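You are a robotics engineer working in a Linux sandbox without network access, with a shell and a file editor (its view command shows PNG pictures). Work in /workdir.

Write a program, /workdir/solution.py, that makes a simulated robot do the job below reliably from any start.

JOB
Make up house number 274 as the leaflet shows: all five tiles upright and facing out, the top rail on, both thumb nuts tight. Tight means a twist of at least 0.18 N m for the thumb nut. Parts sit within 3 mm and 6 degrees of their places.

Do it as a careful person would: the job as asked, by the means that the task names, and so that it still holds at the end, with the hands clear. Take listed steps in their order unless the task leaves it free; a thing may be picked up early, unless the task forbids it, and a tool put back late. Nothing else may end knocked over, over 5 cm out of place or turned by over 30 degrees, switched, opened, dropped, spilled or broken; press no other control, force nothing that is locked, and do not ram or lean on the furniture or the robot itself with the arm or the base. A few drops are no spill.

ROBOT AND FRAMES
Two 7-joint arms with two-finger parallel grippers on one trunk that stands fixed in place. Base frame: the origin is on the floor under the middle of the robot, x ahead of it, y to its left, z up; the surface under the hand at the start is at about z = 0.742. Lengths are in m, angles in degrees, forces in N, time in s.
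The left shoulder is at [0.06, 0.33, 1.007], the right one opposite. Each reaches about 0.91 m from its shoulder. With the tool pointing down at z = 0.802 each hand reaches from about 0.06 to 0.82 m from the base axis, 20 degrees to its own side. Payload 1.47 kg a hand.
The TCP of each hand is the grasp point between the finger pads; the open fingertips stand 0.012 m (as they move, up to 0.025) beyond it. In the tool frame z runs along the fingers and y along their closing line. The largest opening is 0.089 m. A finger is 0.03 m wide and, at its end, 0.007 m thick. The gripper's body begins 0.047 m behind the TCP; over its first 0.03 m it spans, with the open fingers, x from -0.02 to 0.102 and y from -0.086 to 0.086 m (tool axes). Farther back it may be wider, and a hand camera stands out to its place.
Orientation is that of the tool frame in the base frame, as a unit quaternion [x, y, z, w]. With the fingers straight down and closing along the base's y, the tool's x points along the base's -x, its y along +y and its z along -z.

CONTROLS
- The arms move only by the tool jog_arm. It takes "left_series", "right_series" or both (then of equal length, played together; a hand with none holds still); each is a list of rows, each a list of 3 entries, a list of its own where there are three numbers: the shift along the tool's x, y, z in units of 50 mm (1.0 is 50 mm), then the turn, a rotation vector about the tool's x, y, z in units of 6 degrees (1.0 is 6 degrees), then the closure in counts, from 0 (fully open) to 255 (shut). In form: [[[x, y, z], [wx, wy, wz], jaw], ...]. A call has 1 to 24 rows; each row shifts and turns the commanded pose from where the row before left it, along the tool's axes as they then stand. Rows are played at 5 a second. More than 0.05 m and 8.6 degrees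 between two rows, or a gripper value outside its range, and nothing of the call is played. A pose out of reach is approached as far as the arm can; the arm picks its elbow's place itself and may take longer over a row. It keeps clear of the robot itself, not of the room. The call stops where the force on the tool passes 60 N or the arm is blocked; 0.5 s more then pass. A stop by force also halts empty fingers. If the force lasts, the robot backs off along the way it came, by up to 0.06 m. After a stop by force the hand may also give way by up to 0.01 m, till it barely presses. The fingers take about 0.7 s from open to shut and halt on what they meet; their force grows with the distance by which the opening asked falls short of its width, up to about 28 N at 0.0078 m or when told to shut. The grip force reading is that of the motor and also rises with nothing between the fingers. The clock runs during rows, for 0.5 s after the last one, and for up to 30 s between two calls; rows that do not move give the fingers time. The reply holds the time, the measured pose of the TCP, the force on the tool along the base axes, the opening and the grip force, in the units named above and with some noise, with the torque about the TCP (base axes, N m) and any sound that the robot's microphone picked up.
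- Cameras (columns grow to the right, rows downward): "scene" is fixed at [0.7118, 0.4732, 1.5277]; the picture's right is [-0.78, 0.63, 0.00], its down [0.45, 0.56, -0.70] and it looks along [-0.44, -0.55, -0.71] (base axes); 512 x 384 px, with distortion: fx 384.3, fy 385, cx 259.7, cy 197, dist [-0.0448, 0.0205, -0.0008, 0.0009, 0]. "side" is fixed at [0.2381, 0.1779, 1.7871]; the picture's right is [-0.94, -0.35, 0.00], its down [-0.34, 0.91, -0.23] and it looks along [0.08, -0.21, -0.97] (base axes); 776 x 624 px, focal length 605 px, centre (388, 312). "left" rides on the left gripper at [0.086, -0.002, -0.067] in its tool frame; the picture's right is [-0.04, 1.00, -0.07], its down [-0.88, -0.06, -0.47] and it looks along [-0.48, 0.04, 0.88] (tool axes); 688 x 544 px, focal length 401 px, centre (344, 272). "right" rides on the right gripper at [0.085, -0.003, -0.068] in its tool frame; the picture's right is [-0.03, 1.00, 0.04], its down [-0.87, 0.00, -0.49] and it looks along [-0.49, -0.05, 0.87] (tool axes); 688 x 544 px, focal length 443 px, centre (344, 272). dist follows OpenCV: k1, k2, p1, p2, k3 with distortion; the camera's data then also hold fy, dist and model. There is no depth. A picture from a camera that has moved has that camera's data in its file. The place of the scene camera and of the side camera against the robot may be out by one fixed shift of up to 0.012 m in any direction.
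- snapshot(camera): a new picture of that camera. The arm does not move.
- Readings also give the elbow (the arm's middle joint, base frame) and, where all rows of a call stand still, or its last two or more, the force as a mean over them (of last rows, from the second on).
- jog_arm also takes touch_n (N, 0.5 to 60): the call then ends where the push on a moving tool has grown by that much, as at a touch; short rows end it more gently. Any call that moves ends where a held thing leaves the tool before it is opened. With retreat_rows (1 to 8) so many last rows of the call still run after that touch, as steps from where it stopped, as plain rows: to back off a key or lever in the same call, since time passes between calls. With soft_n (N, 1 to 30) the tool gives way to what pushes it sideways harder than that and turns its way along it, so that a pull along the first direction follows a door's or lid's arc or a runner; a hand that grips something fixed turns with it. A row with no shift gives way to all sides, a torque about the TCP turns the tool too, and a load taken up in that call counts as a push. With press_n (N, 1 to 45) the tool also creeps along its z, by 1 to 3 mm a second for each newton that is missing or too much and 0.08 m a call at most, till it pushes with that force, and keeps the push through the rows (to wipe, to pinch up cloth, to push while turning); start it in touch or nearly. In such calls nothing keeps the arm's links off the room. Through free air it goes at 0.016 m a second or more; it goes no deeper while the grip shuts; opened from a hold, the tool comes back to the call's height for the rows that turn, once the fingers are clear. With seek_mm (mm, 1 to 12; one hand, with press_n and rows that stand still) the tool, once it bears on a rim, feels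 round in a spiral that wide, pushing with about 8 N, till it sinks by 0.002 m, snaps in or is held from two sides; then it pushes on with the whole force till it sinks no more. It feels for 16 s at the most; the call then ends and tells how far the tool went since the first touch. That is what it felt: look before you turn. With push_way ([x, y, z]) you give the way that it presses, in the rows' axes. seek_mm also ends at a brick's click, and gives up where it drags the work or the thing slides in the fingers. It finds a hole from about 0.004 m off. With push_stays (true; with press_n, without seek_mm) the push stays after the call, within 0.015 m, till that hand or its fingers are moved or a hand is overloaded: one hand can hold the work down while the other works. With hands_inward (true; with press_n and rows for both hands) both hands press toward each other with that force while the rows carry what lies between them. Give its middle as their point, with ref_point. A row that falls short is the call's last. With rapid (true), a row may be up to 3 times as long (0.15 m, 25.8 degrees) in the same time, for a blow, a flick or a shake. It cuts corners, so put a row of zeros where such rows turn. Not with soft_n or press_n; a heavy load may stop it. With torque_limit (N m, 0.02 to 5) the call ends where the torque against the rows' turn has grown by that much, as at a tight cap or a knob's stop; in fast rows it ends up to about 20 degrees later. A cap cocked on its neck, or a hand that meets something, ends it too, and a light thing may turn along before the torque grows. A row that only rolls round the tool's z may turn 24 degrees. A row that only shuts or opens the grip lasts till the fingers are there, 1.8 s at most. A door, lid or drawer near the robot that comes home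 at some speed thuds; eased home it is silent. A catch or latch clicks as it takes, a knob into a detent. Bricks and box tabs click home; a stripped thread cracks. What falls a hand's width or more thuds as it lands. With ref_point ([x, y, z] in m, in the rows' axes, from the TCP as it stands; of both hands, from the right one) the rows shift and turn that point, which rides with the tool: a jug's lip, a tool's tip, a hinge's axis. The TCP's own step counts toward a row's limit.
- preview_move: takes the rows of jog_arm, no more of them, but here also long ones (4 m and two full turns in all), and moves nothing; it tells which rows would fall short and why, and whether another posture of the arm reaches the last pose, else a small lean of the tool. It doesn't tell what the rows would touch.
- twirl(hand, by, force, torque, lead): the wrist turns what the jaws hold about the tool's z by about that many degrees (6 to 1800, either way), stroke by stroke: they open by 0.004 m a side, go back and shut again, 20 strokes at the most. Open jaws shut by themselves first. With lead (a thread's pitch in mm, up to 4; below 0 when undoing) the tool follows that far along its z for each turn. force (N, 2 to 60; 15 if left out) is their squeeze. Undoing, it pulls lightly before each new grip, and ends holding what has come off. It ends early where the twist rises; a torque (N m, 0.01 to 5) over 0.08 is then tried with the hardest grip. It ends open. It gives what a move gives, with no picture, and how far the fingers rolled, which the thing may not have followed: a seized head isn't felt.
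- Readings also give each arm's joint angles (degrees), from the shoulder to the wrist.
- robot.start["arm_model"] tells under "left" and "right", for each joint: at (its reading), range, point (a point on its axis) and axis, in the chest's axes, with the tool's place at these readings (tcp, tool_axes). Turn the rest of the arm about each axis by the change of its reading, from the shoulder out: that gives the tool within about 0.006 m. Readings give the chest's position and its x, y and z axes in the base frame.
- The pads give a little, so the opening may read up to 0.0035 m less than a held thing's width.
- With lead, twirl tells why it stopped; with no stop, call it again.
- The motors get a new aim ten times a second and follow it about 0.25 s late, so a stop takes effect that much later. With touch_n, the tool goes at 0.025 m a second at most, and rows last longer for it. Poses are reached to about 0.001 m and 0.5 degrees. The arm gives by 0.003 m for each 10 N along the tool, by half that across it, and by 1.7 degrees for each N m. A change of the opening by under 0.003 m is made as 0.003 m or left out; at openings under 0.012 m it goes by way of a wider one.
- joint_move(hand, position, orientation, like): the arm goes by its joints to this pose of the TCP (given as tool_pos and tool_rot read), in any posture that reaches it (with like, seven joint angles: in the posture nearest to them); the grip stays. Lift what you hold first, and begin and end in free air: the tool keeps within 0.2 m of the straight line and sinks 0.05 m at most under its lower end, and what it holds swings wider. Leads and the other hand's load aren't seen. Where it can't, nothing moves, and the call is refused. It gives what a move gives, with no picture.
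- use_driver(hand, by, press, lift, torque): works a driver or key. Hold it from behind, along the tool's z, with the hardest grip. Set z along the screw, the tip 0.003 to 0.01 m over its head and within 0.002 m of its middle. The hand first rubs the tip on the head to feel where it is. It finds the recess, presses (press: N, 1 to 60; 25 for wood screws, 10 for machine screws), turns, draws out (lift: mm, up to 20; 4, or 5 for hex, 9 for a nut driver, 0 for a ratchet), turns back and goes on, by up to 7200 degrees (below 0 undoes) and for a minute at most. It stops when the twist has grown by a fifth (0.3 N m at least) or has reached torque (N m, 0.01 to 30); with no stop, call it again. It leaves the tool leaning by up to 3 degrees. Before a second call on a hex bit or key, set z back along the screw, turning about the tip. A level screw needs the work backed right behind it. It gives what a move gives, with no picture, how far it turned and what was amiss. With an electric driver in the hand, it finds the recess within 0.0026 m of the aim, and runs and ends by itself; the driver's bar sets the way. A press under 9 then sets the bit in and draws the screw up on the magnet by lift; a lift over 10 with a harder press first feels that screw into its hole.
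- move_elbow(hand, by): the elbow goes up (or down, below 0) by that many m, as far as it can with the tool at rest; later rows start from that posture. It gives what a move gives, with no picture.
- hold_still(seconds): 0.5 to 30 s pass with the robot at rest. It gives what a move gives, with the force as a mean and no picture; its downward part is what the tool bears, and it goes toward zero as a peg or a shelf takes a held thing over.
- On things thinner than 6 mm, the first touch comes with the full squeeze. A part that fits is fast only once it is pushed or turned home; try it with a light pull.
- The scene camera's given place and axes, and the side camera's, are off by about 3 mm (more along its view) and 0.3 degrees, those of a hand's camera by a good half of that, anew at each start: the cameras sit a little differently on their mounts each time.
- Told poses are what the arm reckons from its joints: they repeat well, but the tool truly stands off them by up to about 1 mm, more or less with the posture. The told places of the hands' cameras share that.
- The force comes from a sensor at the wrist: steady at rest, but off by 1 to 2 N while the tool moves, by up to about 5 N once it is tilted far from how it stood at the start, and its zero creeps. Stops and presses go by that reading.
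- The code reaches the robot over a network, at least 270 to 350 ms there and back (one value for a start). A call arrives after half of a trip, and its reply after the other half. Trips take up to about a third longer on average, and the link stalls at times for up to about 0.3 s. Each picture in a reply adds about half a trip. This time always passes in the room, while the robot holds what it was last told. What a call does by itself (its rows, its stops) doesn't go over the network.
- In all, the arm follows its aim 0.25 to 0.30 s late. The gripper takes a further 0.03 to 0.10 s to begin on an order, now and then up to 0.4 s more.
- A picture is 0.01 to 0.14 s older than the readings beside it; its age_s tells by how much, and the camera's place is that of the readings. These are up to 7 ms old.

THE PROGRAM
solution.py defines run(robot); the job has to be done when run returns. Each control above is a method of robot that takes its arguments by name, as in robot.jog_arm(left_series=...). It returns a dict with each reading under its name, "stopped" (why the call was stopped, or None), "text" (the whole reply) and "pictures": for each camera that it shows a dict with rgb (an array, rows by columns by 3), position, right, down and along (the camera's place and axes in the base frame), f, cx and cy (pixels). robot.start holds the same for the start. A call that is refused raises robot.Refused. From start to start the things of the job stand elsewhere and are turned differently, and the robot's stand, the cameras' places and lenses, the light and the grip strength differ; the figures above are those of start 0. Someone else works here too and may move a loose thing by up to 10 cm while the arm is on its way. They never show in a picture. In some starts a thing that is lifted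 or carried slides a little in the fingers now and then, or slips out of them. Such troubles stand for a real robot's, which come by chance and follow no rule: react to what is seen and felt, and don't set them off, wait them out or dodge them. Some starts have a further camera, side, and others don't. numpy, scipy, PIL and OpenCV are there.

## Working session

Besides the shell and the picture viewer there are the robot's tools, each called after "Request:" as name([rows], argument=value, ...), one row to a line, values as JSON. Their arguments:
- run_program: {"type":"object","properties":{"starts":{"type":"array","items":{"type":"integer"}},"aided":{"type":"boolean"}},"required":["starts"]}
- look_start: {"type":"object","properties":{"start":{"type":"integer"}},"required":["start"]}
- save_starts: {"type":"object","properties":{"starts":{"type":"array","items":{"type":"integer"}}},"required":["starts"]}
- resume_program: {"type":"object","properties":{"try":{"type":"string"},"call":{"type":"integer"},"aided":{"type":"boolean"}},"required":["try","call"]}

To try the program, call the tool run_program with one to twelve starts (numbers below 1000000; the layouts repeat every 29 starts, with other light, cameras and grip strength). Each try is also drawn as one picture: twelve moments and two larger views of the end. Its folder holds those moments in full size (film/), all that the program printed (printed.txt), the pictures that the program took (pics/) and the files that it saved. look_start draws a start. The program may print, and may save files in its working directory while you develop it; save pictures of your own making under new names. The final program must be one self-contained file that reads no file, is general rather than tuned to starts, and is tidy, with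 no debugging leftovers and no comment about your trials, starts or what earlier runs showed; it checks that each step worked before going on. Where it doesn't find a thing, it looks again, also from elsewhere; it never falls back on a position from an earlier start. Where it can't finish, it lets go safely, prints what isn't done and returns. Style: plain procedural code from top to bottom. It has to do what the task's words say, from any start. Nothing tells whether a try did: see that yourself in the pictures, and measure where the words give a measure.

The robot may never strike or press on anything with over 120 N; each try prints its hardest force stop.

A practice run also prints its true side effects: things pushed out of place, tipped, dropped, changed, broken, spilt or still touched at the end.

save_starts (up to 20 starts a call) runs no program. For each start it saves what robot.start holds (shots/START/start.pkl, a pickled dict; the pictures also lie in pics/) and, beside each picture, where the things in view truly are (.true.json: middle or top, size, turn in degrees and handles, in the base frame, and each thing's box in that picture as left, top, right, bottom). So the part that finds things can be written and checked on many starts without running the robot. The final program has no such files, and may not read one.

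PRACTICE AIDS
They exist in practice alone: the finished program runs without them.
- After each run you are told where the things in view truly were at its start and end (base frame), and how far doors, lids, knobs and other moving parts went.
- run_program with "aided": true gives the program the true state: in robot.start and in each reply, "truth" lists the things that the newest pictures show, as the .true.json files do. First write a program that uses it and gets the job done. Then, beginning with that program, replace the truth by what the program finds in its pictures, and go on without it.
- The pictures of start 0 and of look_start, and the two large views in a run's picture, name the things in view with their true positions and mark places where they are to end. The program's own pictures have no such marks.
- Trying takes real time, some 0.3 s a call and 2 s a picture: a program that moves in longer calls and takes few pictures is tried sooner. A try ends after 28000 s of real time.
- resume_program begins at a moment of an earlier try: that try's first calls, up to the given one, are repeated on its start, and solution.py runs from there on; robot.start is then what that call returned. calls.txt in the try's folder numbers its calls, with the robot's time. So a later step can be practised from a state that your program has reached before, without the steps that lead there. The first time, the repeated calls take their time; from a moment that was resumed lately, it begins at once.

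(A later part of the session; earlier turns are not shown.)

```bash
cd /workdir; cat parts/40_vision* parts/45_move* parts/57_read*
```

```text
# ---------------------------------------------------------------- pictures

def camera_pose(picture):
    axes = np.column_stack([picture["right"], picture["down"], picture["along"]])
    return pose(picture["position"], Rotation.from_matrix(axes).as_matrix())


def as_view(hand, picture, opening):
    return {"hand": hand, "rgb": np.asarray(picture["rgb"], np.uint8), "f": picture["f"], "opening": opening,
            "centre": np.array([picture["cx"], picture["cy"]]) - 0.5,
            "tool": camera_pose(picture) @ inverse(rig[hand]["mount"])}


def photo(hand):
    return as_view(hand, call("snapshot", camera=hand)["pictures"][hand], width(hand))


def mount(hand):
    return rig[hand]["mount"] @ rig[hand]["trim"]


def camera(view):
    return view["tool"] @ mount(view["hand"])


def project(view, points):
    local = apply(inverse(camera(view)), points)
    return view["centre"] + view["f"] * local[..., :2] / np.maximum(local[..., 2:], 1e-3)


def sample(image, pixels):
    pixels = np.clip(pixels, -9, 9999).astype(np.float32)
    return np.concatenate([cv2.remap(image, pixels[row:row + 30000], None, cv2.INTER_LINEAR, None, cv2.BORDER_REPLICATE)
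                           for row in range(0, len(pixels), 30000)])


def in_picture(view, pixels, border=5):
    return ((pixels > border) & (pixels < np.array(view["rgb"].shape[1::-1]) - 1 - border)).all(-1)


def blurred(image, sigma):
    return cv2.GaussianBlur(image, (0, 0), sigma)


def tones(view):
    """The picture with its dark tones spread, so that edges on black parts count too."""
    if "tones" not in view:
        view["tones"] = blurred(np.sqrt(view["rgb"].astype(np.float32) + 6), 0.7)
    return view["tones"]


def placement(body):
    """Takes the points of a body's shape into the base frame."""
    return body["pose"] @ np.diag([body.get("scale", world["scale"])] * 3 + [1])


def fingers(view):
    """Both fingers as they stand in a view; y points away from the grip and z ends at the tip."""
    place = np.array([0, view["opening"] / 2, tip_reach(view["opening"])])
    return [{"shape": FINGER, "scale": 1.0, "pose": view["tool"] @ pose(rotation=turn_about(Z, half)) @ pose(place)}
            for half in (0, 180)]


def hidden(points, eye, bodies):
    """Which points a body screens from the eye."""
    screened = np.zeros(len(points), bool)
    for body in bodies:
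        to_body = np.linalg.inv(placement(body))
        start = apply(to_body, points).T.copy()
        rate = 1 / (apply(to_body, eye)[:, None] - start + 1e-12)
        for box in body["shape"]["boxes"]:
            low, high = (box[:, :1] + 0.1 * MM - start) * rate, (box[:, 1:] - 0.1 * MM - start) * rate
            screened |= np.minimum(low, high).max(0, initial=0) < np.maximum(low, high).min(0, initial=1)
    return screened


def in_sight(view, points, bodies=()):
    return in_picture(view, project(view, points)) & ~hidden(points, camera(view)[:3, 3], [*bodies, *fingers(view)])


def edges_in_view(body, view, others=(), crowded=False):
    """Points of the shape on edges that the view shows, their normals in the picture and their edges' numbers."""
    eye = camera(view)[:3, 3]
    skip = int(np.clip(norm(body["pose"][:3, 3] - eye) / 0.12, 1, 3)) if len(body["shape"]["edges"]) > 600 else 1
    edges, numbers = body["shape"]["edges"][::skip], body["shape"]["numbers"][::skip]
    points = apply(placement(body), edges[:, 0])
    tangents, first, second = (edges[:, k] @ body["pose"][:3, :3].T for k in (1, 2, 3))
    sight = unit(eye - points)
    facing = ((first * sight).sum(1) >= 0).astype(int) + ((second * sight).sum(1) >= 0)
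    keep = (facing > 0) & (np.abs((tangents * sight).sum(1)) < 0.97) & in_picture(view, project(view, points))
    keep[keep] = in_sight(view, points[keep], [body, *(item for item in others if item is not body)])
    pixels = project(view, points[keep])
    normals = unit(project(view, points[keep] + MM * tangents[keep]) - pixels)[:, ::-1] * [1, -1]
    clear = np.ones(len(pixels), bool)
    if not crowded and len(pixels):
        i, j = cKDTree(pixels).query_pairs(4.5, output_type="ndarray").T
        apart = np.abs(((pixels[i] - pixels[j]) * normals[i]).sum(1))
        clash = (np.abs((normals[i] * normals[j]).sum(1)) > 0.995) & (apart > 0.4) & (apart < 3)
        clear[np.r_[i[clash], j[clash]]] = False
        clear |= facing[keep] == 1
    return edges[keep, 0][clear], normals[clear], numbers[keep][clear]


def nearest_edges(view, pixels, normals, radius):
    """How far along each normal the picture has an edge (pixels), and how clear it is (0 to 1)."""
    steps = np.arange(-radius - 1, radius + 1.01, 0.5)
    line = pixels[:, None] + steps[:, None] * normals[:, None]
    tangents = (normals[:, ::-1] * [1, -1])[:, None]
    profile = sum(sample(tones(view), line + k * tangents) for k in (-2, -1, 0, 1, 2)) / 5
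    slope = norm(profile[:, 2:] - profile[:, :-2])
    before, middle, after = slope[:, :-2], slope[:, 1:-1], slope[:, 2:]
    merit = np.sqrt(middle) * np.exp(-0.5 * (steps[2:-2] / (0.8 * radius)) ** 2) * (middle >= before) * (middle > after)
    best = np.arange(len(pixels)), merit.argmax(1)
    before, middle, after = before[best], middle[best], after[best]
    offsets = steps[2:-2][best[1]] + np.clip(0.25 * (before - after) / np.minimum(before - 2 * middle + after, -1e-6), -1, 1)
    return offsets, (merit[best] > 0) * middle ** 2 / (middle ** 2 + 0.3 ** 2)


# ---------------------------------------------------------------- fitting shapes to pictures

def spread(x, y, z, about_x, about_y, about_z):
    """Uncertainty along and about a body's own axes, from mm and degrees."""
    return np.maximum(np.r_[np.array([x, y, z]) * MM, np.radians([about_x, about_y, about_z])], 1e-7)


def nudge(change, pivot=np.zeros(3)):
    return pose(change[:3] + pivot, turn(change[3:6])) @ pose(-pivot)


def edge_field(view, sigma):
    """Blurred strength of the picture's edges by their doubled direction."""
    if sigma not in view:
        dx, dy = (cv2.Sobel(tones(view), cv2.CV_32F, k, 1 - k, scale=0.125) for k in (1, 0))
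        xx, yy, xy = (dx * dx).sum(2), (dy * dy).sum(2), (dx * dy).sum(2)
        power = xx + yy + 1e-9
        field = np.dstack([xx - yy, 2 * xy]) / (power + 0.6 * np.sqrt(power))[..., None]
        view[sigma] = blurred(field, sigma) * max(1.0, sigma / 1.5)
    return view[sigma]


def search(body, views, sigmas, others=(), pivot=np.zeros(3), blurs=(6, 6, 3, 3, 1.5, 1.5, 0.6), count=300):
    """Coarse fit: draws poses round the best ones so far, against ever sharper edges."""
    random = np.random.default_rng(0)
    start, mean, covariance = body["pose"], np.zeros(6), np.eye(6)
    for sigma in blurs:
        draws = mean + random.standard_normal((count, 6)) @ np.linalg.cholesky(covariance).T
        draws[0] = mean
        turns = turn(draws[:, 3:] * sigmas[3:]).transpose(0, 2, 1)
        total, used = np.zeros(count), 1
        for view in views:
            local, normals, _ = edges_in_view(body, view, others, crowded=True)
            if len(local) < 8:
                continue
            local, (nx, ny) = local[::len(local) // 400 + 1], normals[::len(local) // 400 + 1].T
            points = (local * body.get("scale", world["scale"]) - pivot) @ turns + pivot + (draws * sigmas)[:, None, :3]
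            field = sample(edge_field(view, sigma), project(view, apply(start, points)))
            total += np.maximum(field[..., 0] * (nx * nx - ny * ny) + field[..., 1] * 2 * nx * ny, 0).sum(1)
            used += len(local)
        best = draws[np.argsort(0.001 * (draws ** 2) @ (sigmas > 1e-6) - total / used)[:count // 12]]
        mean = best[:3].mean(0)
        covariance = (best - mean).T @ (best - mean) / len(best) + 0.05 * covariance
        body["pose"] = start @ nudge(mean * sigmas, pivot)


def edge_terms(body, view, seen, radius):
    """Offsets to the picture's edges, their weights, the points and the offsets' rates by those points.

    The points of one edge share its error in the model, so a long edge counts little more than a short one.
    """
    local, normals, numbers = seen
    points = apply(placement(body), local)
    offsets, clarity = nearest_edges(view, project(view, points), normals, radius)
    seen_at = apply(inverse(camera(view)), points)
    rates = np.c_[normals, -(normals * seen_at[:, :2]).sum(1) / seen_at[:, 2]] * view["f"] / seen_at[:, 2:]
    shared = 0.15 ** 2 + (0.12 * MM * view["f"] / seen_at[:, 2]) ** 2
    weights = clarity / (1 + offsets ** 2 / (shared + (0.3 * radius) ** 2))
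    weights /= 0.6 + shared * np.bincount(numbers, weights)[numbers]
    return offsets, weights, points, rates @ camera(view)[:3, :3].T


def twist_rates(points, rates, frame):
    return np.c_[rates @ frame[:3, :3], np.cross(points - frame[:3, 3], rates) @ frame[:3, :3]]


def refine(body, views, sigmas, others=(), pivot=np.zeros(3), radii=(4, 2.5, 2), expected=None):
    """Fine fit by least squares on the edges, held to the expected pose where the pictures say little."""
    anchor = (body["pose"] if expected is None else expected) @ pose(pivot)
    for radius in radii:
        sights = [(view, edges_in_view(body, view, others)) for view in views]
        for _ in range(3):
            centre = body["pose"] @ pose(pivot)
            moved = inverse(anchor) @ centre
            matrix, pull = np.diag(sigmas ** -2.0), -np.r_[moved[:3, 3], rotvec(moved[:3, :3])] / sigmas ** 2
            for view, seen in sights:
                if len(seen[0]):
                    offsets, weights, points, rates = edge_terms(body, view, seen, radius)
                    slopes = twist_rates(points, rates, centre)
                    matrix += slopes.T * weights @ slopes
                    pull += slopes.T @ (weights * offsets)
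            body["pose"] = body["pose"] @ nudge(np.linalg.solve(matrix, pull), pivot)


def agreement(body, views, others=()):
    """How well the pictures bear out a body's edges, from 0 to 1."""
    total, count = 0.0, 0
    for view in views:
        local, normals, _ = edges_in_view(body, view, others)
        if len(local):
            offsets, clarity = nearest_edges(view, project(view, apply(placement(body), local)), normals, 3)
            total += (clarity * np.exp(-0.5 * (offsets / 1.2) ** 2)).sum()
            count += len(local)
    return total / (count + 10)


def calibrate(bodies, views, radii=(5, 3, 2, 2)):
    """Fits the cameras' mounts, the parts' common scale and the table's height along with standing bodies.

    The fingers tie each camera to its tool; each view's own pose may give a little.
    """
    sigmas = np.r_[0.05, 0.01, np.tile(spread(2, 2, 4, 0.2, 0.2, 0.2), 2),
                   np.tile(spread(9, 9, 0.1, 0.03, 0.03, 5), len(bodies)),
                   np.tile(spread(0.3, 0.3, 0.3, 0.04, 0.04, 0.04), len(views))]
    slots = np.arange(2, len(sigmas)).reshape(-1, 6)
    total = np.zeros(len(sigmas))
    for hand, slot in zip(HANDS, slots):
        total[slot] = np.r_[rig[hand]["trim"][:3, 3], rotvec(rig[hand]["trim"][:3, :3])]
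    views = [dict(view, tones=tones(view)) for view in views]
    for radius in radii:
        sights = [[edges_in_view(body, view, world["things"]) for body in bodies + fingers(view)] for view in views]
        for _ in range(3):
            matrix, pull = np.diag(sigmas ** -2.0), -total / sigmas ** 2
            for view, view_slot, sight in zip(views, slots[2 + len(bodies):], sights):
                for index, (body, seen) in enumerate(zip(bodies + fingers(view), sight)):
                    if not len(seen[0]):
                        continue
                    offsets, weights, points, rates = edge_terms(body, view, seen, radius)
                    slopes, where = -twist_rates(points, rates, camera(view)), slots[HANDS.index(view["hand"])]
                    if index < len(bodies):
                        slopes = np.c_[slopes, ((points - body["pose"][:3, 3]) * rates).sum(1), rates[:, 2],
                                       twist_rates(points, rates, body["pose"]), -twist_rates(points, rates, view["tool"])]
                        where = np.r_[where, 0, 1, slots[2 + index], view_slot]
                    matrix[np.ix_(where, where)] += slopes.T * weights @ slopes
                    pull[where] += slopes.T @ (weights * offsets)
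            step = np.linalg.solve(matrix, pull)
            total += step
            world["scale"] *= 1 + step[0]
            world["table"] += step[1]
            for hand, slot in zip(HANDS, slots):
                rig[hand]["trim"] = rig[hand]["trim"] @ nudge(step[slot])
            for body, slot in zip(bodies, slots[2:]):
                body["pose"] = shifted(body["pose"] @ nudge(step[slot]), step[1] * Z)
            for view, slot in zip(views, slots[2 + len(bodies):]):
                view["tool"] = view["tool"] @ nudge(step[slot])


def trim_by_fingers(hand, views):
    """Shifts a camera's mount till both fingers stand where its pictures show them."""
    views = [view for view in views if view["hand"] == hand]
    for step, sigma in ((1.2 * MM, 3), (0.3 * MM, 1.5)):
        shifts = step * np.array(list(itertools.product(range(-6, 7), range(-6, 7), range(-10, 11))))
        total = -0.2 * (norm(shifts) / (3 * MM)) ** 2
        field = sum(edge_field(view, sigma) for view in views) / len(views)
        for finger in fingers(views[0]):
            local, normals, _ = edges_in_view(finger, views[0])
            points = apply(placement(finger), local) - (shifts @ camera(views[0])[:3, :3].T)[:, None]
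            nx, ny = normals.T
            total += (sample(field, project(views[0], points)) * np.c_[nx * nx - ny * ny, 2 * nx * ny]).sum((1, 2))
        rig[hand]["trim"] = rig[hand]["trim"] @ pose(shifts[total.argmax()])


# ---------------------------------------------------------------- moving among the things

def everything(*but):
    return [body for body in world["things"] if not any(body is item for item in but)]


def of_shape(outline):
    return [body for body in world["things"] if body["shape"] is outline]


def solids(bodies):
    """Middles and half axes of the bodies' boxes in the base frame."""
    placed = [(placement(body), body["shape"]["boxes"]) for body in bodies]
    return (np.concatenate([apply(matrix, boxes.mean(2)) for matrix, boxes in placed]),
            np.concatenate([np.diff(boxes) / 2 * matrix[:3, :3].T for matrix, boxes in placed]))


def clearance(movers, obstacles):
    """A lower bound, by separating axes, of the movers' distance from the obstacles and the table."""
    table = {"shape": SLAB, "pose": pose(world["table"] * Z)}
    (a, a_axes), (b, b_axes) = solids(movers), solids([table, *obstacles])
    i, j = np.nonzero((np.abs(a[:, None] - b) < np.abs(a_axes).sum(1)[:, None] + np.abs(b_axes).sum(1) + 0.04).all(2))
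    both = np.concatenate([a_axes[i], b_axes[j]], 1)
    ways = unit(np.concatenate([both, np.cross(a_axes[i][:, :, None], b_axes[j][:, None]).reshape(-1, 9, 3)], 1))
    apart = np.abs(ways @ (a[i] - b[j])[..., None])[..., 0] - np.abs(ways @ both.transpose(0, 2, 1)).sum(2)
    return np.where(norm(ways) > 0.99, apart, -1).max(1).min(initial=0.04)


def gripper(hand, target, opening):
    joint = wrist(hand, target)
    forearm = pose(rig[hand]["shoulder"] + joint, turn_about(Z, heading(joint)))
    return fingers({"tool": target, "opening": opening}) + [{"shape": PALM, "scale": 1.0, "pose": target},
                                                            {"shape": FOREARM, "scale": 1.0, "pose": forearm}]


def room(hand, target):
    """The clearance that the hand, with what it holds, would have at the target."""
    held = rig[hand]["held"]
    load = [dict(held, pose=target @ inverse(tool(hand)) @ held["pose"])] if held else []
    return clearance(gripper(hand, target, max(width(hand), rig[hand]["opening"])) + load, everything(held))


def aloft(hand, target, level, back=0.0):
    """The target raised to a level, and drawn toward the shoulder by back or as far as the reach demands."""
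    inward = -unit(wrist(hand, target) * (X + Y))
    target = shifted(target, (level - target[2, 3]) * Z + back * inward * (slack(hand, target) < 0.25))
    drawn = [shifted(target, step * inward) for step in np.arange(0, 0.3, 0.005)]
    return next((place for place in drawn if slack(hand, place) > 0.02), target)


def travel(hand, target):
    """Goes to the target by the lowest route that keeps clear of everything; tells whether it got there.

    A part is carried low, and away from the table's edge before it is raised.
    """
    ends = [(end, min(room(hand, end) - 2 * MM, 0.65 * room(hand, end))) for end in (tool(hand), target)]
    low = rig[hand]["held"] or gap(tool(hand), target)[0] < 0.08
    top = max(tool(hand)[2, 3], target[2, 3], 0 if low else world["table"] + 0.15)
    inward = world["frame"]["pose"][:3, 1] if rig[hand]["held"] else Z
    routes = [[]] + [[shifted(tool(hand), 0.05 * inward + rise * Z)] for rise in (0.01, 0.04, 0.08)] if low else []
    routes += [[aloft(hand, end, top + rise, back) for end, _ in ends]
               for rise in (0, 0.04, 0.08, 0.14, 0.2, 0.28) if top + rise < 1.25 for back in (0, 0.09)]
    best, most = None, -np.inf
    for route in routes:
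        poses = path(hand, route + [target])
        spare = min(room(hand, step) - min(0.02, *(free + 0.25 * gap(step, end)[0] for end, free in ends))
                    for step in poses)
        spare = min(spare, *(slack(hand, step) for step in poses))
        if spare > min(most + 1.5 * MM, 0):
            best, most = poses, spare
        if spare > 0:
            break
    if most < -0.016 or follow(hand, best):
        return False
    raise_elbow(hand)
    return within(tool(hand), target, 0.006, 2.5)


def resting(hand):
    side = 1 if hand == "left" else -1
    return pose(rig[hand]["shoulder"] + [0.22, side * 0.15, 0.11], pointing(side * 20))


def park(hand):
    for _ in range(2):
        if gap(tool(hand), resting(hand))[0] > 0.02:
            travel(hand, resting(hand))


def get_ready(hand, opening):
    """Clears the way for an empty hand, and unwinds its arm if the shoulder or the wrist has flipped over."""
    park(other(hand))
    if np.any(np.abs(reading(hand, "joint angles")[[0, 2, 4]]) > (145, 125, 115)):
        park(hand)
        if room(hand, tool(hand)) > 0.03 and tool(hand)[2, 3] > world["table"] + 0.25:
            change_posture("joint_move", hand, position=resting(hand)[:3, 3].tolist(), like=EASY_POSTURE,
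                           orientation=Rotation.from_matrix(resting(hand)[:3, :3]).as_quat().tolist())
    rig[hand]["opening"] = opening


def viewpoints(hands, point, toward, distance):
    """Hands and free poses from which they see the point, as nearly as may be from that direction."""
    options = []
    leans = [(0, 0), (-15, 0), (15, 0), (30, 0), (45, 0), (25, 70), (25, -70)]
    for hand, yaw, (lean, way), far in itertools.product(hands, range(-150, 151, 30), leans, (1, 1.3, 1.8)):
        outward = heading(point - rig[hand]["shoulder"])
        rotation = pointing(outward + yaw, lean, outward + way)
        ray = rotation @ mount(hand)[:3, :3] @ unit(Z - 0.15 * Y)
        target = pose(point - far * distance * ray - rotation @ mount(hand)[:3, 3], rotation)
        cost = (angle_between(-ray, toward) / 14) ** 2 + 5 * far + np.dot(gap(tool(hand), target), (2, 0.006))
        options.append((cost + strain(hand, target), hand, target))
    for cost, hand, target in sorted(options, key=lambda option: option[0]):
        if cost < np.inf and room(hand, target) > 0.025:
            yield hand, target


def look_at(point, toward, distance, hands=HANDS):
    for hand, target in itertools.islice(viewpoints(hands, point, toward, distance), 4):
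        get_ready(hand, OPEN)
        if travel(hand, target):
            return photo(hand)
    raise RuntimeError("no hand gets to a place from which it could see the parts")


# ---------------------------------------------------------------- reading the tiles

FACES = ("sprig", "1", "2", "4", "5", "7", "9")
# The ink on the middle of each face, in cells of 3 mm.
GLYPHS = """
............ ............ ............ ............ ............ ............ ............
............ ............ ............ ............ ............ ............ ............
.....+#-.... ............ ............ ............ ............ ............ ............
..-++##++-.. .....-++.... ..-+++#+-... .......+#-.. ...++++++... ..-+++++++-. ...-++++-...
..+####+##.. ...-+##+.... ..-+..-##-.. ......+##-.. ...######... ..-#######.. ..-##..##...
..+######+.. ...--+#+.... ..-+...+#+.. .....-+##-.. ...+........ ..-+....++.. ..+#+..+#+..
..-######+.. .....+#+.... .......+#+.. .....+-##-.. ...+........ ..--....#-.. ..##+..+#+..
..+#+#####.. .....+#+.... .......##+.. ....-+.##-.. ...+........ .......++... ..##+..+##..
..-++####+.. .....+#+.... ......-##-.. ...-+..##-.. ...#++++-... .......#-... ..+#+..-##..
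....-##+.... .....+#+.... ......+#-... ...+-..##-.. ...-..-##-.. ......+#.... ..-##+-+##..
.....-+..... .....+#+.... .....+#-.... ..-+...##-.. .......+#+.. ......#+.... ....-+-+##..
.--...-...-- .....+#+.... ....++...... ..##+++###-. .......-##.. .....+#-.... .......+#+..
.++-..-.-++. .....+#+.... ...++....... ..+++++##+-. ..-....-##.. ....-#+..... ..--...+#+..
.-++-.-.++-. .....+#+.... ..-#++++++.. .......##-.. ..+-...+#+.. ....+#-..... ..+-..-##...
..-++.--++.. ...--##+--.. ..+#######.. .......##-.. ..++--+#+... ....#+...... ..-#--+#-...
...++--++-.. ...-------.. ............ ............ ..------.... ....--...... ...----.....
....----.... ............ ............ ............ ............ ............ ............
...----....- ............ ...--......- ...--....... ............ ...--....... ............
""".split()


def likenesses(matrix, views, others):
    """How well each glyph matches the front of a tile at that pose; empty if no picture shows that front."""
    grid = np.stack(np.meshgrid(np.arange(-21.5, 22), -4.2, np.arange(33.5, -27, -1)), -1)[0].transpose(1, 0, 2)
    spots = apply(matrix, grid * MM * world["scale"])
    found = {}
    for view in views:
        slant = unit(matrix[:3, 3] - camera(view)[:3, 3]) @ matrix[:3, 1]
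        if slant > 0.25 and in_sight(view, spots[6:-6:6, 6:-6:6].reshape(-1, 3), others).mean() > 0.9:
            patch = blurred(sample(tones(view), project(view, spots))[..., 1], 1.2)
            patch /= np.percentile(patch, 88, axis=1, keepdims=True)
            for index, name in enumerate(FACES):
                glyph = np.float32([["#+-.".index(cell) for cell in row] for row in GLYPHS[index::len(FACES)]])
                likeness = cv2.matchTemplate(patch, cv2.resize(glyph, None, fx=3, fy=3), cv2.TM_CCOEFF_NORMED).max()
                found[name] = max(found.get(name, 0), float(likeness))
    return found


def face_seen(matrix, views, others, least=0.8):
    """The name of the glyph that the pictures show clearly on the front of a tile at that pose, or None."""
    found = likenesses(matrix, views, others)
    return max((name for name in found if found[name] > least), key=found.get, default=None)


def read_tile(tile, views):
    """Names a tile's face if a picture shows it, and turns its pose so that the face is its front."""
    for matrix in (tile["pose"], half_turned(tile["pose"])):
        name = face_seen(matrix, views, everything(tile))
        if name:
            tile.update(face=name, pose=matrix)


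def read_tiles(views):
    """Looks at both sides of the holders, then at single tiles, till the five tiles of the number are known."""
    tiles, holders = of_shape(TILE), of_shape(HOLDER)
    for bodies, height, distance in ((holders, 50, 0.3), (holders, 50, 0.26), (tiles, 0, 0.2)):
        for body, side in itertools.product(bodies, (1, -1)):
            unread = [tile for tile in tiles if "face" not in tile and (body is tile or body is tile["holder"])]
            if unread:
                views.append(look_at(on_part(body, 0, 0, height)[:3, 3], unit(side * body["pose"][:3, 1] + Z), distance))
                if not still_there(unread[0]["holder"], views[-1:]):
                    find_again(unread[0]["holder"])
            for tile in unread:
                read_tile(tile, views)
            faces = [tile.get("face") for tile in tiles]
            if all(faces.count(face) >= NUMBER.count(face) for face in NUMBER):
                return
        find_again(holders[0])
    raise RuntimeError("the five tiles of the number were not all recognised")
```

```bash
cd /workdir; cat parts/60_plan* parts/55_survey*; cat dev/show.py dev/f.sh dev/h.sh dev/off.py
```

```text
# ---------------------------------------------------------------- choosing a hold

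def grip(low, yaw, lean, across, spare, cost=0.0, cant=0, along=0, steady=True):
    """A way to hold a part: the tool's pose in the part's axes, the fingers' lowest corner at the height low.

    across is the part's width between the pads and spare what they open beyond it; all lengths in mm.
    A hold that is not steady only serves to get a part out of a tight spot.
    """
    across *= MM * world["scale"]
    slant = np.radians(lean)
    tip = np.array([along + 11 * np.sin(2 * slant), 0, low * world["scale"] + 15 * abs(np.sin(slant)) + 0.3 * abs(cant)])
    hold = pose(rotation=turn_about(Z, yaw)) @ pose(tip * MM, turn_about(X, cant) @ pointing(0, lean))
    return {"hold": hold @ pose(-tip_reach(across) * Z), "width": across, "opening": across + spare * MM,
            "steady": steady, "cost": cost + (lean / 28) ** 2 + (cant / 2.5) ** 2 + (along / 25) ** 2}


def carried(body):
    return any(rig[hand]["held"] is body for hand in HANDS)


def fallen(body):
    return body["shape"] is not RAIL and body["pose"][2, 2] < 0.8 and not carried(body)


def side_by_side(first, second):
    """Whether two hands have room to hold a body in these ways at once."""
    one, two = (gripper("left", shifted(way["hold"], 2 * Z), way["opening"])[:3] for way in (first, second))
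    return 65 < angle_between(first["hold"][:3, 2], second["hold"][:3, 2]) < 115 and clearance(one, two) > 0.012


def rescue_grips(tile):
    """Holds from above on a fallen tile."""
    ways = []
    for base in [base for base in Rotation.create_group("O").as_matrix() if tile["pose"][2, :3] @ base[:, 2] > 0.55]:
        length, across, height = np.abs(base.T) @ (50, 8, 80)
        spare = min(10, OPEN / MM - across * world["scale"])
        for lean, side, depth in itertools.product((-20, 0, 20, 40), (-1, 0, 1), (6, 14) if height < 10 else (12, 20)):
            way = grip(height / 2 - depth, 0, lean, across, spare, across / 20 + 20 / depth, 0, side * max(length / 2 - 20, 0))
            ways.append(dict(way, hold=pose(rotation=base) @ way["hold"], steady=False))
    return ways


def tipping_grips(nut):
    """Holds from above on a nut that lies on its head or stands on its rim."""
    ways = []
    turns, low = ((180,), -2.5) if nut["pose"][2, 2] < -0.7 else ((90, -90), -6)
    for angle, lean, along in itertools.product(turns, range(-30, 61, 15), (-4, 4)):
        way = grip(low, 0, lean, 25, 10, along=along)
        ways.append(dict(way, hold=pose(NUT_MIDDLE * MM * world["scale"] * Z, turn_about(Y, angle)) @ way["hold"], steady=False))
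    return ways


def grips(body):
    if fallen(body):
        return rescue_grips(body) if body["shape"] is TILE else tipping_grips(body)
    if body["shape"] is TILE:
        return [grip(low + up, yaw + half, lean, across, spare, cost + up / 8)
                for low, yaw, across, spare, cost in ((12.5, 0, 8, 18, 0), (16, 90, 50, 8, 2))
                for up in (0, 8) for half in (0, 180) for lean in range(-60, 61, 10)]
    if body["shape"] is RAIL:
        return [grip(2, 0, lean, 20, 9, 0, cant, along)
                for lean in range(-30, 61, 15) for cant in range(-9, 10, 3) for along in range(-50, 51, 25)] + [
            grip(low, 0, lean, across, 6, cost, cant, along, False) for lean in (-15, 15, 45) for cant in range(-24, 25, 6)
            for low, across, cost, spots in ((2, 20, 0, (-50, 0, 50)), (2, 20, 30, (-100, 100)), (16, 4, 40, (0,)))
            for along in spots]
    return [grip(2, 0, lean, 25, 12) for lean in range(-30, 61, 10)] + [
        grip(1.7, 0, lean, 25, 8, 0, cant, along, False)
        for lean in (-20, -10, 0, 10, 25, 45) for cant in (-15, 0, 15) for along in (-6, 0, 6)]


def alike(body, matrix):
    """All poses in which the part is the same as in this one."""
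    step = 15 if body["shape"] is NUT else 180 if body["shape"] is RAIL else 360
    return [matrix @ pose(rotation=turn_about(Z, yaw)) for yaw in range(0, 360, step)]


def in_place(body, seat):
    """Whether a part rests on its seat; for a nut it is enough that it is started on its stud."""
    limits = (0.016, 20) if body["shape"] is NUT else (0.003, 6)
    return not carried(body) and any(within(body["pose"], place, *limits) for place in alike(body, seat))


def fits(way, target, opening, body):
    """Whether the gripper, open and shut, has room at the target, apart from the body that it is to hold."""
    parts, shut = gripper(way["hand"], target, opening), fingers({"tool": target, "opening": way["width"]})
    return (clearance(parts[:2] + shut, everything(body)) > 1.2 * MM
            and clearance(parts[2:], everything(body)) > (6 if way["steady"] else 3) * MM)


def easiest(body, way, place, last=False):
    """How the hand best holds the body at a place: the cost, the body's pose and the height of letting go."""
    if last and not way["steady"]:
        return np.inf, None, 0
    hand, is_tile = way["hand"], body["shape"] is TILE
    places = alike(body, place)
    steps = [(0, 0), (0.03, 0), (0.09, 0)] if is_tile else [(0, 0), (0.035, 0)]
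    if last and body["shape"] is NUT:
        steps += [(0, -60)]
    targets = [[shifted(matrix, rise * Z) @ pose(rotation=turn_about(Z, yaw)) @ way["hold"] for rise, yaw in steps]
               for matrix in places]
    costs = [max(strain(hand, target) for target in row) for row in targets]
    opening = way["width"] + 5 * MM if last else way["opening"]
    for index in np.argsort(costs)[:np.isfinite(costs).sum()]:
        for drop in np.arange(0, 0.041, 0.004) if last and is_tile else (0,):
            if all(fits(way, shifted(target, max(drop - rise, 0) * Z), opening, body)
                   for target, (rise, _) in zip(targets[index], steps)):
                return costs[index] + 60 * drop, places[index], drop
    return np.inf, None, 0


def bay(index):
    return on_part(world["frame"], BAYS[index], -0.3, BAY_FLOOR + 40)


def base_under(seat):
    """The frame or the holder to which a tile's seat belongs."""
    return min([world["frame"], *of_shape(HOLDER)], key=lambda body: norm((inverse(body["pose"]) @ seat)[:2, 3] * [1, 10]))


def table_places(body):
    """Free places for a body on the table before the frame; a tile lies flat there."""
    lyings = [pose()]
    if body["shape"] is TILE:
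        flat = turn_about(X, np.copysign(90, body["pose"][2, 1]))
        lyings = [pose(0.004 * Z, turn_about(Z, yaw) @ flat) for yaw in range(0, 360, 90)]
    places = [on_part(world["frame"], x, y, 0) @ lying for x in (-40, 40, -120, 120, -200, 200) for y in (-90, -115) for lying in lyings]
    return [place for place in places if clearance([dict(body, pose=shifted(place, 0.009 * Z))], everything(body)) > 0.008]


def free_seats(tile):
    seats = [on_part(holder, x, 0, SLOT_FLOOR + 40) for holder in of_shape(HOLDER) for x in SLOTS]
    return [seat for seat in seats + [bay(index) for index in range(len(BAYS))]
            if all(gap(seat, item["pose"])[0] > 0.03 for item in everything(tile))]


def stopovers(body):
    """Free places where a body can be set down for a new hold."""
    if body["shape"] is NUT and fallen(body):
        return []
    if body["shape"] is not TILE or fallen(body):
        return table_places(body)
    return [place for seat in free_seats(body) for place in (seat, half_turned(seat))]


def meeting(giving, taking):
    """Where above the table a body best passes from one hand's hold to the other's: the cost and the body's pose."""
    best = (np.inf, None, 0)
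    if giving["hand"] != taking["hand"] and side_by_side(giving, taking):
        both = {way["hand"]: way["hold"] for way in (giving, taking)}
        left, right = (both[hand][:3, 2] for hand in HANDS)
        square = unit(np.array([np.cross(left, right), right - left, -left - right]))
        for x, y, swing in itertools.product((-150, -50, 50, 150), (-70, -130), (-25, 0, 25)):
            place = pose(on_part(world["frame"], x, y, 180)[:3, 3], turn_about(Z, swing) @ square)
            cost = sum(strain(hand, place @ hold) for hand, hold in both.items()) + (swing / 25) ** 2 + (place[1, 3] / 0.1) ** 2
            if cost < best[0]:
                cost += sum(500 * (0.04 - room(hand, place @ hold)) for hand, hold in both.items())
                best = min(best, (cost, place, 0), key=lambda option: option[0])
    return best


def handing(way):
    """What it costs to pass a tile from this hold to the other hand, which takes it by its top."""
    tops = [grip(12, half, lean, 8, 18) for half in (0, 180) for lean in (-40, 0, 40)]
    tops += [grip(16, yaw, 0, 50, 8, 4) for yaw in (90, 270)]
    return min(top["cost"] + meeting(way, dict(top, hand=other(way["hand"])))[0] for top in tops), None, 0


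def tipping(nut, way):
    """Where a fallen nut is best set down: from its head on to its rim, or from there tipped till it rights itself.

    If the hold allows neither, the nut is just taken to a freer place.
    """
    spots = table_places(nut)
    for tilt in (90, 180) if nut["pose"][2, 2] < -0.7 else (40, 55, 90):
        places = [shifted(spot, 0.021 * Z) @ pose(rotation=turn_about(Z, yaw) @ turn_about(Y, side * tilt))
                  for spot in spots for yaw in range(0, 360, 30) for side in (-1, 1)]
        options = [(strain(way["hand"], place @ way["hold"]) + 10 * gap(place, nut["pose"])[0] + tilt / 3, place, 0)
                   for place in places if (place @ way["hold"])[2, 2] < -0.45]
        for option in sorted(options, key=lambda option: option[0])[:40]:
            if fits(way, option[1] @ way["hold"], way["opening"], nut):
                return option
    return np.inf, None, 0


def last_leg(body, way, goal):
    """How a hold ends at best. A fallen tile passes to the other hand, so that leg has no goal; a fallen nut is tipped."""
    if not fallen(body):
        return easiest(body, way, goal, True)
    return handing(way) if body["shape"] is TILE else tipping(body, way)


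def plan(body, goal):
    """The first of the moves, each in one hold, that take a body to its goal most easily."""
    ways = [dict(way, hand=hand) for way in grips(body) for hand in HANDS]
    tolls = np.array([way["cost"] + 5 * body.get("failed", []).count(index) + 14 for index, way in enumerate(ways)])
    table = [[meeting(body["move"], way) if carried(body) else easiest(body, way, body["pose"]) for way in ways],
             [last_leg(body, way, goal) for way in ways]]
    if min(toll + start[0] + end[0] for toll, start, end in zip(tolls, *table)) > (45 if fallen(body) else 28):
        table += [[easiest(body, way, place) for way in ways] for place in stopovers(body)]
    costs = np.array([[entry[0] for entry in row] for row in table])
    legs = costs[:, None] + costs + tolls
    totals = legs[0, 1:] + shortest_path(legs.min(2), indices=1)[1:, None]
    stop, index = np.unravel_index(totals.argmin(), totals.shape)
    _, end, drop = table[stop + 1][index]
    return dict(ways[index], index=index, cost=totals.min(), start=table[0][index][1], goal=end, drop=drop,
                last=stop == 0 and not fallen(body))


def plan_strokes(nut, descent):
    """The hold, its first pose and the angle of the strokes with which a nut is run down most quickly."""
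    best = {"cost": np.inf}
    for way, hand in itertools.product([way for way in grips(nut) if way["steady"]], HANDS):
        places = alike(nut, nut["pose"])
        costs = np.array([strain(hand, place @ way["hold"]) for place in places])
        for index in np.flatnonzero(np.isfinite(costs)):
            if not fits(dict(way, hand=hand), shifted(places[index] @ way["hold"], -descent * Z), way["opening"], nut):
                costs[index] = np.inf
        for count, index in itertools.product(range(2, 13, 2), range(len(places))):
            cost = way["cost"] + costs[np.arange(index - count, index + 1)].max() + 60 / count
            if cost < best["cost"]:
                best = dict(way, hand=hand, cost=cost, start=places[index], angle=15 * count)
    if best["cost"] == np.inf:
        raise RuntimeError("no hand has room to turn it")
    return best


def overview(shift):
    """Pictures of the whole work area from high above, by each hand in turn."""
    stations = {"right": [(0.48, -0.22, 22), (0.70, -0.18, 29), (0.65, -0.48, 29), (0.48, -0.58, 22)],
                "left": [(0.48, 0.02, 22), (0.69, 0.03, 29), (0.69, 0.28, 29), (0.48, 0.28, 22)]}
    views = []
    for hand, places in stations.items():
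        get_ready(hand, OPEN)
        for x, y, lean in places:
            rotation = pointing(0, lean)
            travel(hand, pose(np.array([x, y, 1.23]) + shift - rotation @ mount(hand)[:3, 3], rotation))
            views.append(photo(hand))
    return views


def survey():
    """Finds every part of the kit; if one is missing, it looks again from other places."""
    views = [as_view(hand, rig["robot"].start["pictures"][hand], width(hand)) for hand in HANDS]
    for hand in HANDS:
        glide(hand, aloft(hand, tool(hand), 1.12, 0.05), 0.04)
    for shift in OVERVIEW_SHIFTS:
        views += overview(shift)
        world.update(scale=1.0, table=TABLE, things=[])
        for hand in HANDS:
            trim_by_fingers(hand, views)
        if not find_frame(views):
            continue
        world["things"] += [find_leaflet(views)]
        world["things"] += find_holders(views)[:2]
        world["things"] += [{"shape": TILE, "pose": on_part(holder, x, 0, SLOT_FLOOR + 40), "holder": holder}
                            for holder in of_shape(HOLDER) for x in SLOTS]
        world["things"] += find_rails(views)[:1]
        world["things"] += find_nuts(views)[:2]
        if [len(of_shape(outline)) for outline in (HOLDER, RAIL, NUT)] == [2, 1, 2]:
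            world["first views"] = views[len(HANDS):]
            return views
    raise RuntimeError("the frame, the two holders, the rail and the two nuts were not all found")


from off import *
d=glob.glob('runs/'+sys.argv[1]+'*')[0];ims=[]
for n in sys.argv[4:]:
    v=restore(d,int(n.rstrip('r')));ims.append(draw(v,[] if 'r' in n else [b for b in S.everything() if len(b['shape']['edges'])],g=float(os.environ.get('G',.6)),fing='r' not in n))
mont(ims,int(sys.argv[2]),'pics/m.png',float(sys.argv[3]),sys.argv[4:])
f(){ awk "/#$2 /{f=1} f{print} /#$3 /{exit}" runs/$1/log.txt | grep -v "travel\|>line_up\|<line_up\|>sink\|>see_in\|>still\|>likeliest\|look_at\|>find_[hrn]" | sed -E 's/jog_arm \{[a-z_]*=//; s/torque_limit=0.27/TL/; s/rapid=True/R/; s/the commanded pose.*//; s/^ +//; s/ q \[[^]]*\]//; s/ \(\w+ hand\)//' | cut -c1-${4:-180}; }
#!/bin/bash
# high-level log on one line per move
python3 - "$@" <<'P'
import sys,re
for d in sys.argv[1:]:
    o='== '+d
    for l in open('/workdir/runs/'+d+'/log.txt'):
        l=l.strip();m=re.match(r'#(\d+)',l)
        if m:
            n=m[1]
            if 'heard' in l:o+=' [#%s %s]'%(n,l[l.index('heard'):][:30])
            if re.search('leaves|left the|slip|REFUSED|blocked',l):o+=' [#%s %s]'%(n,l[-60:])
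        if l.startswith('>take'):
            b=re.search(r'>take ([A-Z]+\w*)',l)[1];h=re.search(r'hold=<(\S+) \S+ \S+ y(\S+) t(\S+)@(\S+)>',l)
            o+='\n#%s %s %s y%d l%d%s w%.0f%s'%(n,b,re.search(r'hand=(\w)',l)[1],float(h[2]),float(h[3]),'' if abs((float(h[4])-float(h[2])+180)%360-180)<90 else '-',1000*float(re.search(r'width=(\S+)',l)[1]),'' if 'last=True' in l else ' via')
        elif l.startswith('<sink'):o+=' s%.0f'%(1000*float(l.split()[1]))
        elif l.startswith('<show'):o+=' SHOW#%s(%s)'%(n,l[-3:])
        elif l.startswith('<is_home'):o+=' home%s(%s)'%(l.split()[1][0],l[-3:])
        elif l.startswith('<find_again'):o+=' FIND#%s(%s)'%(n,l[-3:])
        elif re.match('<(take|deliver|run_down) False',l):o+=' %sF#%s(%s)'%(l.split()[0][1:],n,l[-3:])
    print(o)
P
import sys,types,glob,pickle,os,time
sys.path.insert(0,'/workdir/dev')
from tools import *
from layouts import things
np.set_printoptions(suppress=True,linewidth=170,precision=3)
S=types.ModuleType('S')
for f in sorted(glob.glob('/workdir/parts/*.py')): exec(compile(open(f).read(),f,'exec'),S.__dict__)
def start(s):
    S.set_up(types.SimpleNamespace(start=pickle.load(open(f'/workdir/shots/{s}/start.pkl','rb'))))

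def views(d,skip0=True):
    out=[]
    for f in sorted(glob.glob(d+'/pics/*.png')):
        h=f[:-4].split('_')[-1]
        if h in S.HANDS and not(skip0 and '/000_' in f):
            v=S.as_view(h,load(f),S.OPEN);v['file']=f;out.append(v)
    return out
def draw(v,bodies,k=1,g=.7,fing=False,crop=None):
    im=(255*(v['rgb'][...,::-1]/255.)**g).astype(np.uint8);im=cv2.resize(im,None,fx=k,fy=k,interpolation=cv2.INTER_CUBIC)
    for b in list(bodies)+(S.fingers(v) if fing else []):
        l,n,_=S.edges_in_view(b,v,bodies)
        if not len(l):continue
        p=S.project(v,S.apply(S.placement(b),l));o,c=S.nearest_edges(v,p,n,3)
        for q,oo,cc in zip((p+.5)*k-.5,o,c):
            cv2.circle(im,(int(q[0]*16),int(q[1]*16)),8,(0,255,0) if abs(oo)<1 and cc>.3 else (0,0,255),-1,cv2.LINE_AA,4)
    if crop is not None:
        c=(S.project(v,crop[0])*k).astype(int);im=cv2.getRectSubPix(im,crop[1],(float(c[0]),float(c[1])))
    return im
def body(sh,x,y,yaw): return {'shape':sh,'pose':S.pose([x,y,S.world['table']],S.turn_about(S.Z,yaw))}
def trims(): return [np.r_[S.rig[h]['trim'][:3,3]*1000,np.degrees(S.rotvec(S.rig[h]['trim'][:3,:3]))].round(2) for h in S.HANDS]
def restore(d,n=None):
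    "world as it was at photo n of a run; returns that view"
    s=int(d.rstrip('/').split('start')[-1].split('_')[0]);start(s%29)
    M=pickle.load(open(d+'/meta.pkl','rb'));n=n or max(M);m=M[n]
    S.world.update(scale=m['scale'],table=m['table'],things=[dict(b,shape=getattr(S,b['shape'].replace('STAND','FRAME'))) for b in m['things']])
    for b in S.world['things']:
        if b.get('holder') is not None:b['holder']=S.world['things'][b['holder']]
    if S.world['things']:S.world['frame']=S.world['things'][0]
    for h in S.HANDS:S.rig[h].update(trim=m['trims'][h],mount=m['mounts'][h])
    return view(d,n,M)
def view(d,n,M=None):
    M=M or pickle.load(open(d+'/meta.pkl','rb'));m=M[n]
    fs=sorted(glob.glob(d+'/pics/*t.png'),key=lambda f:int(os.path.basename(f).split('_')[0]))
    v=S.as_view(m['hand'],load(fs[list(M).index(n)-len(M)]),m['opening']);v['n']=n;return v
def allviews(d):
    M=pickle.load(open(d+'/meta.pkl','rb'));return [view(d,n,M) for n in M]
```

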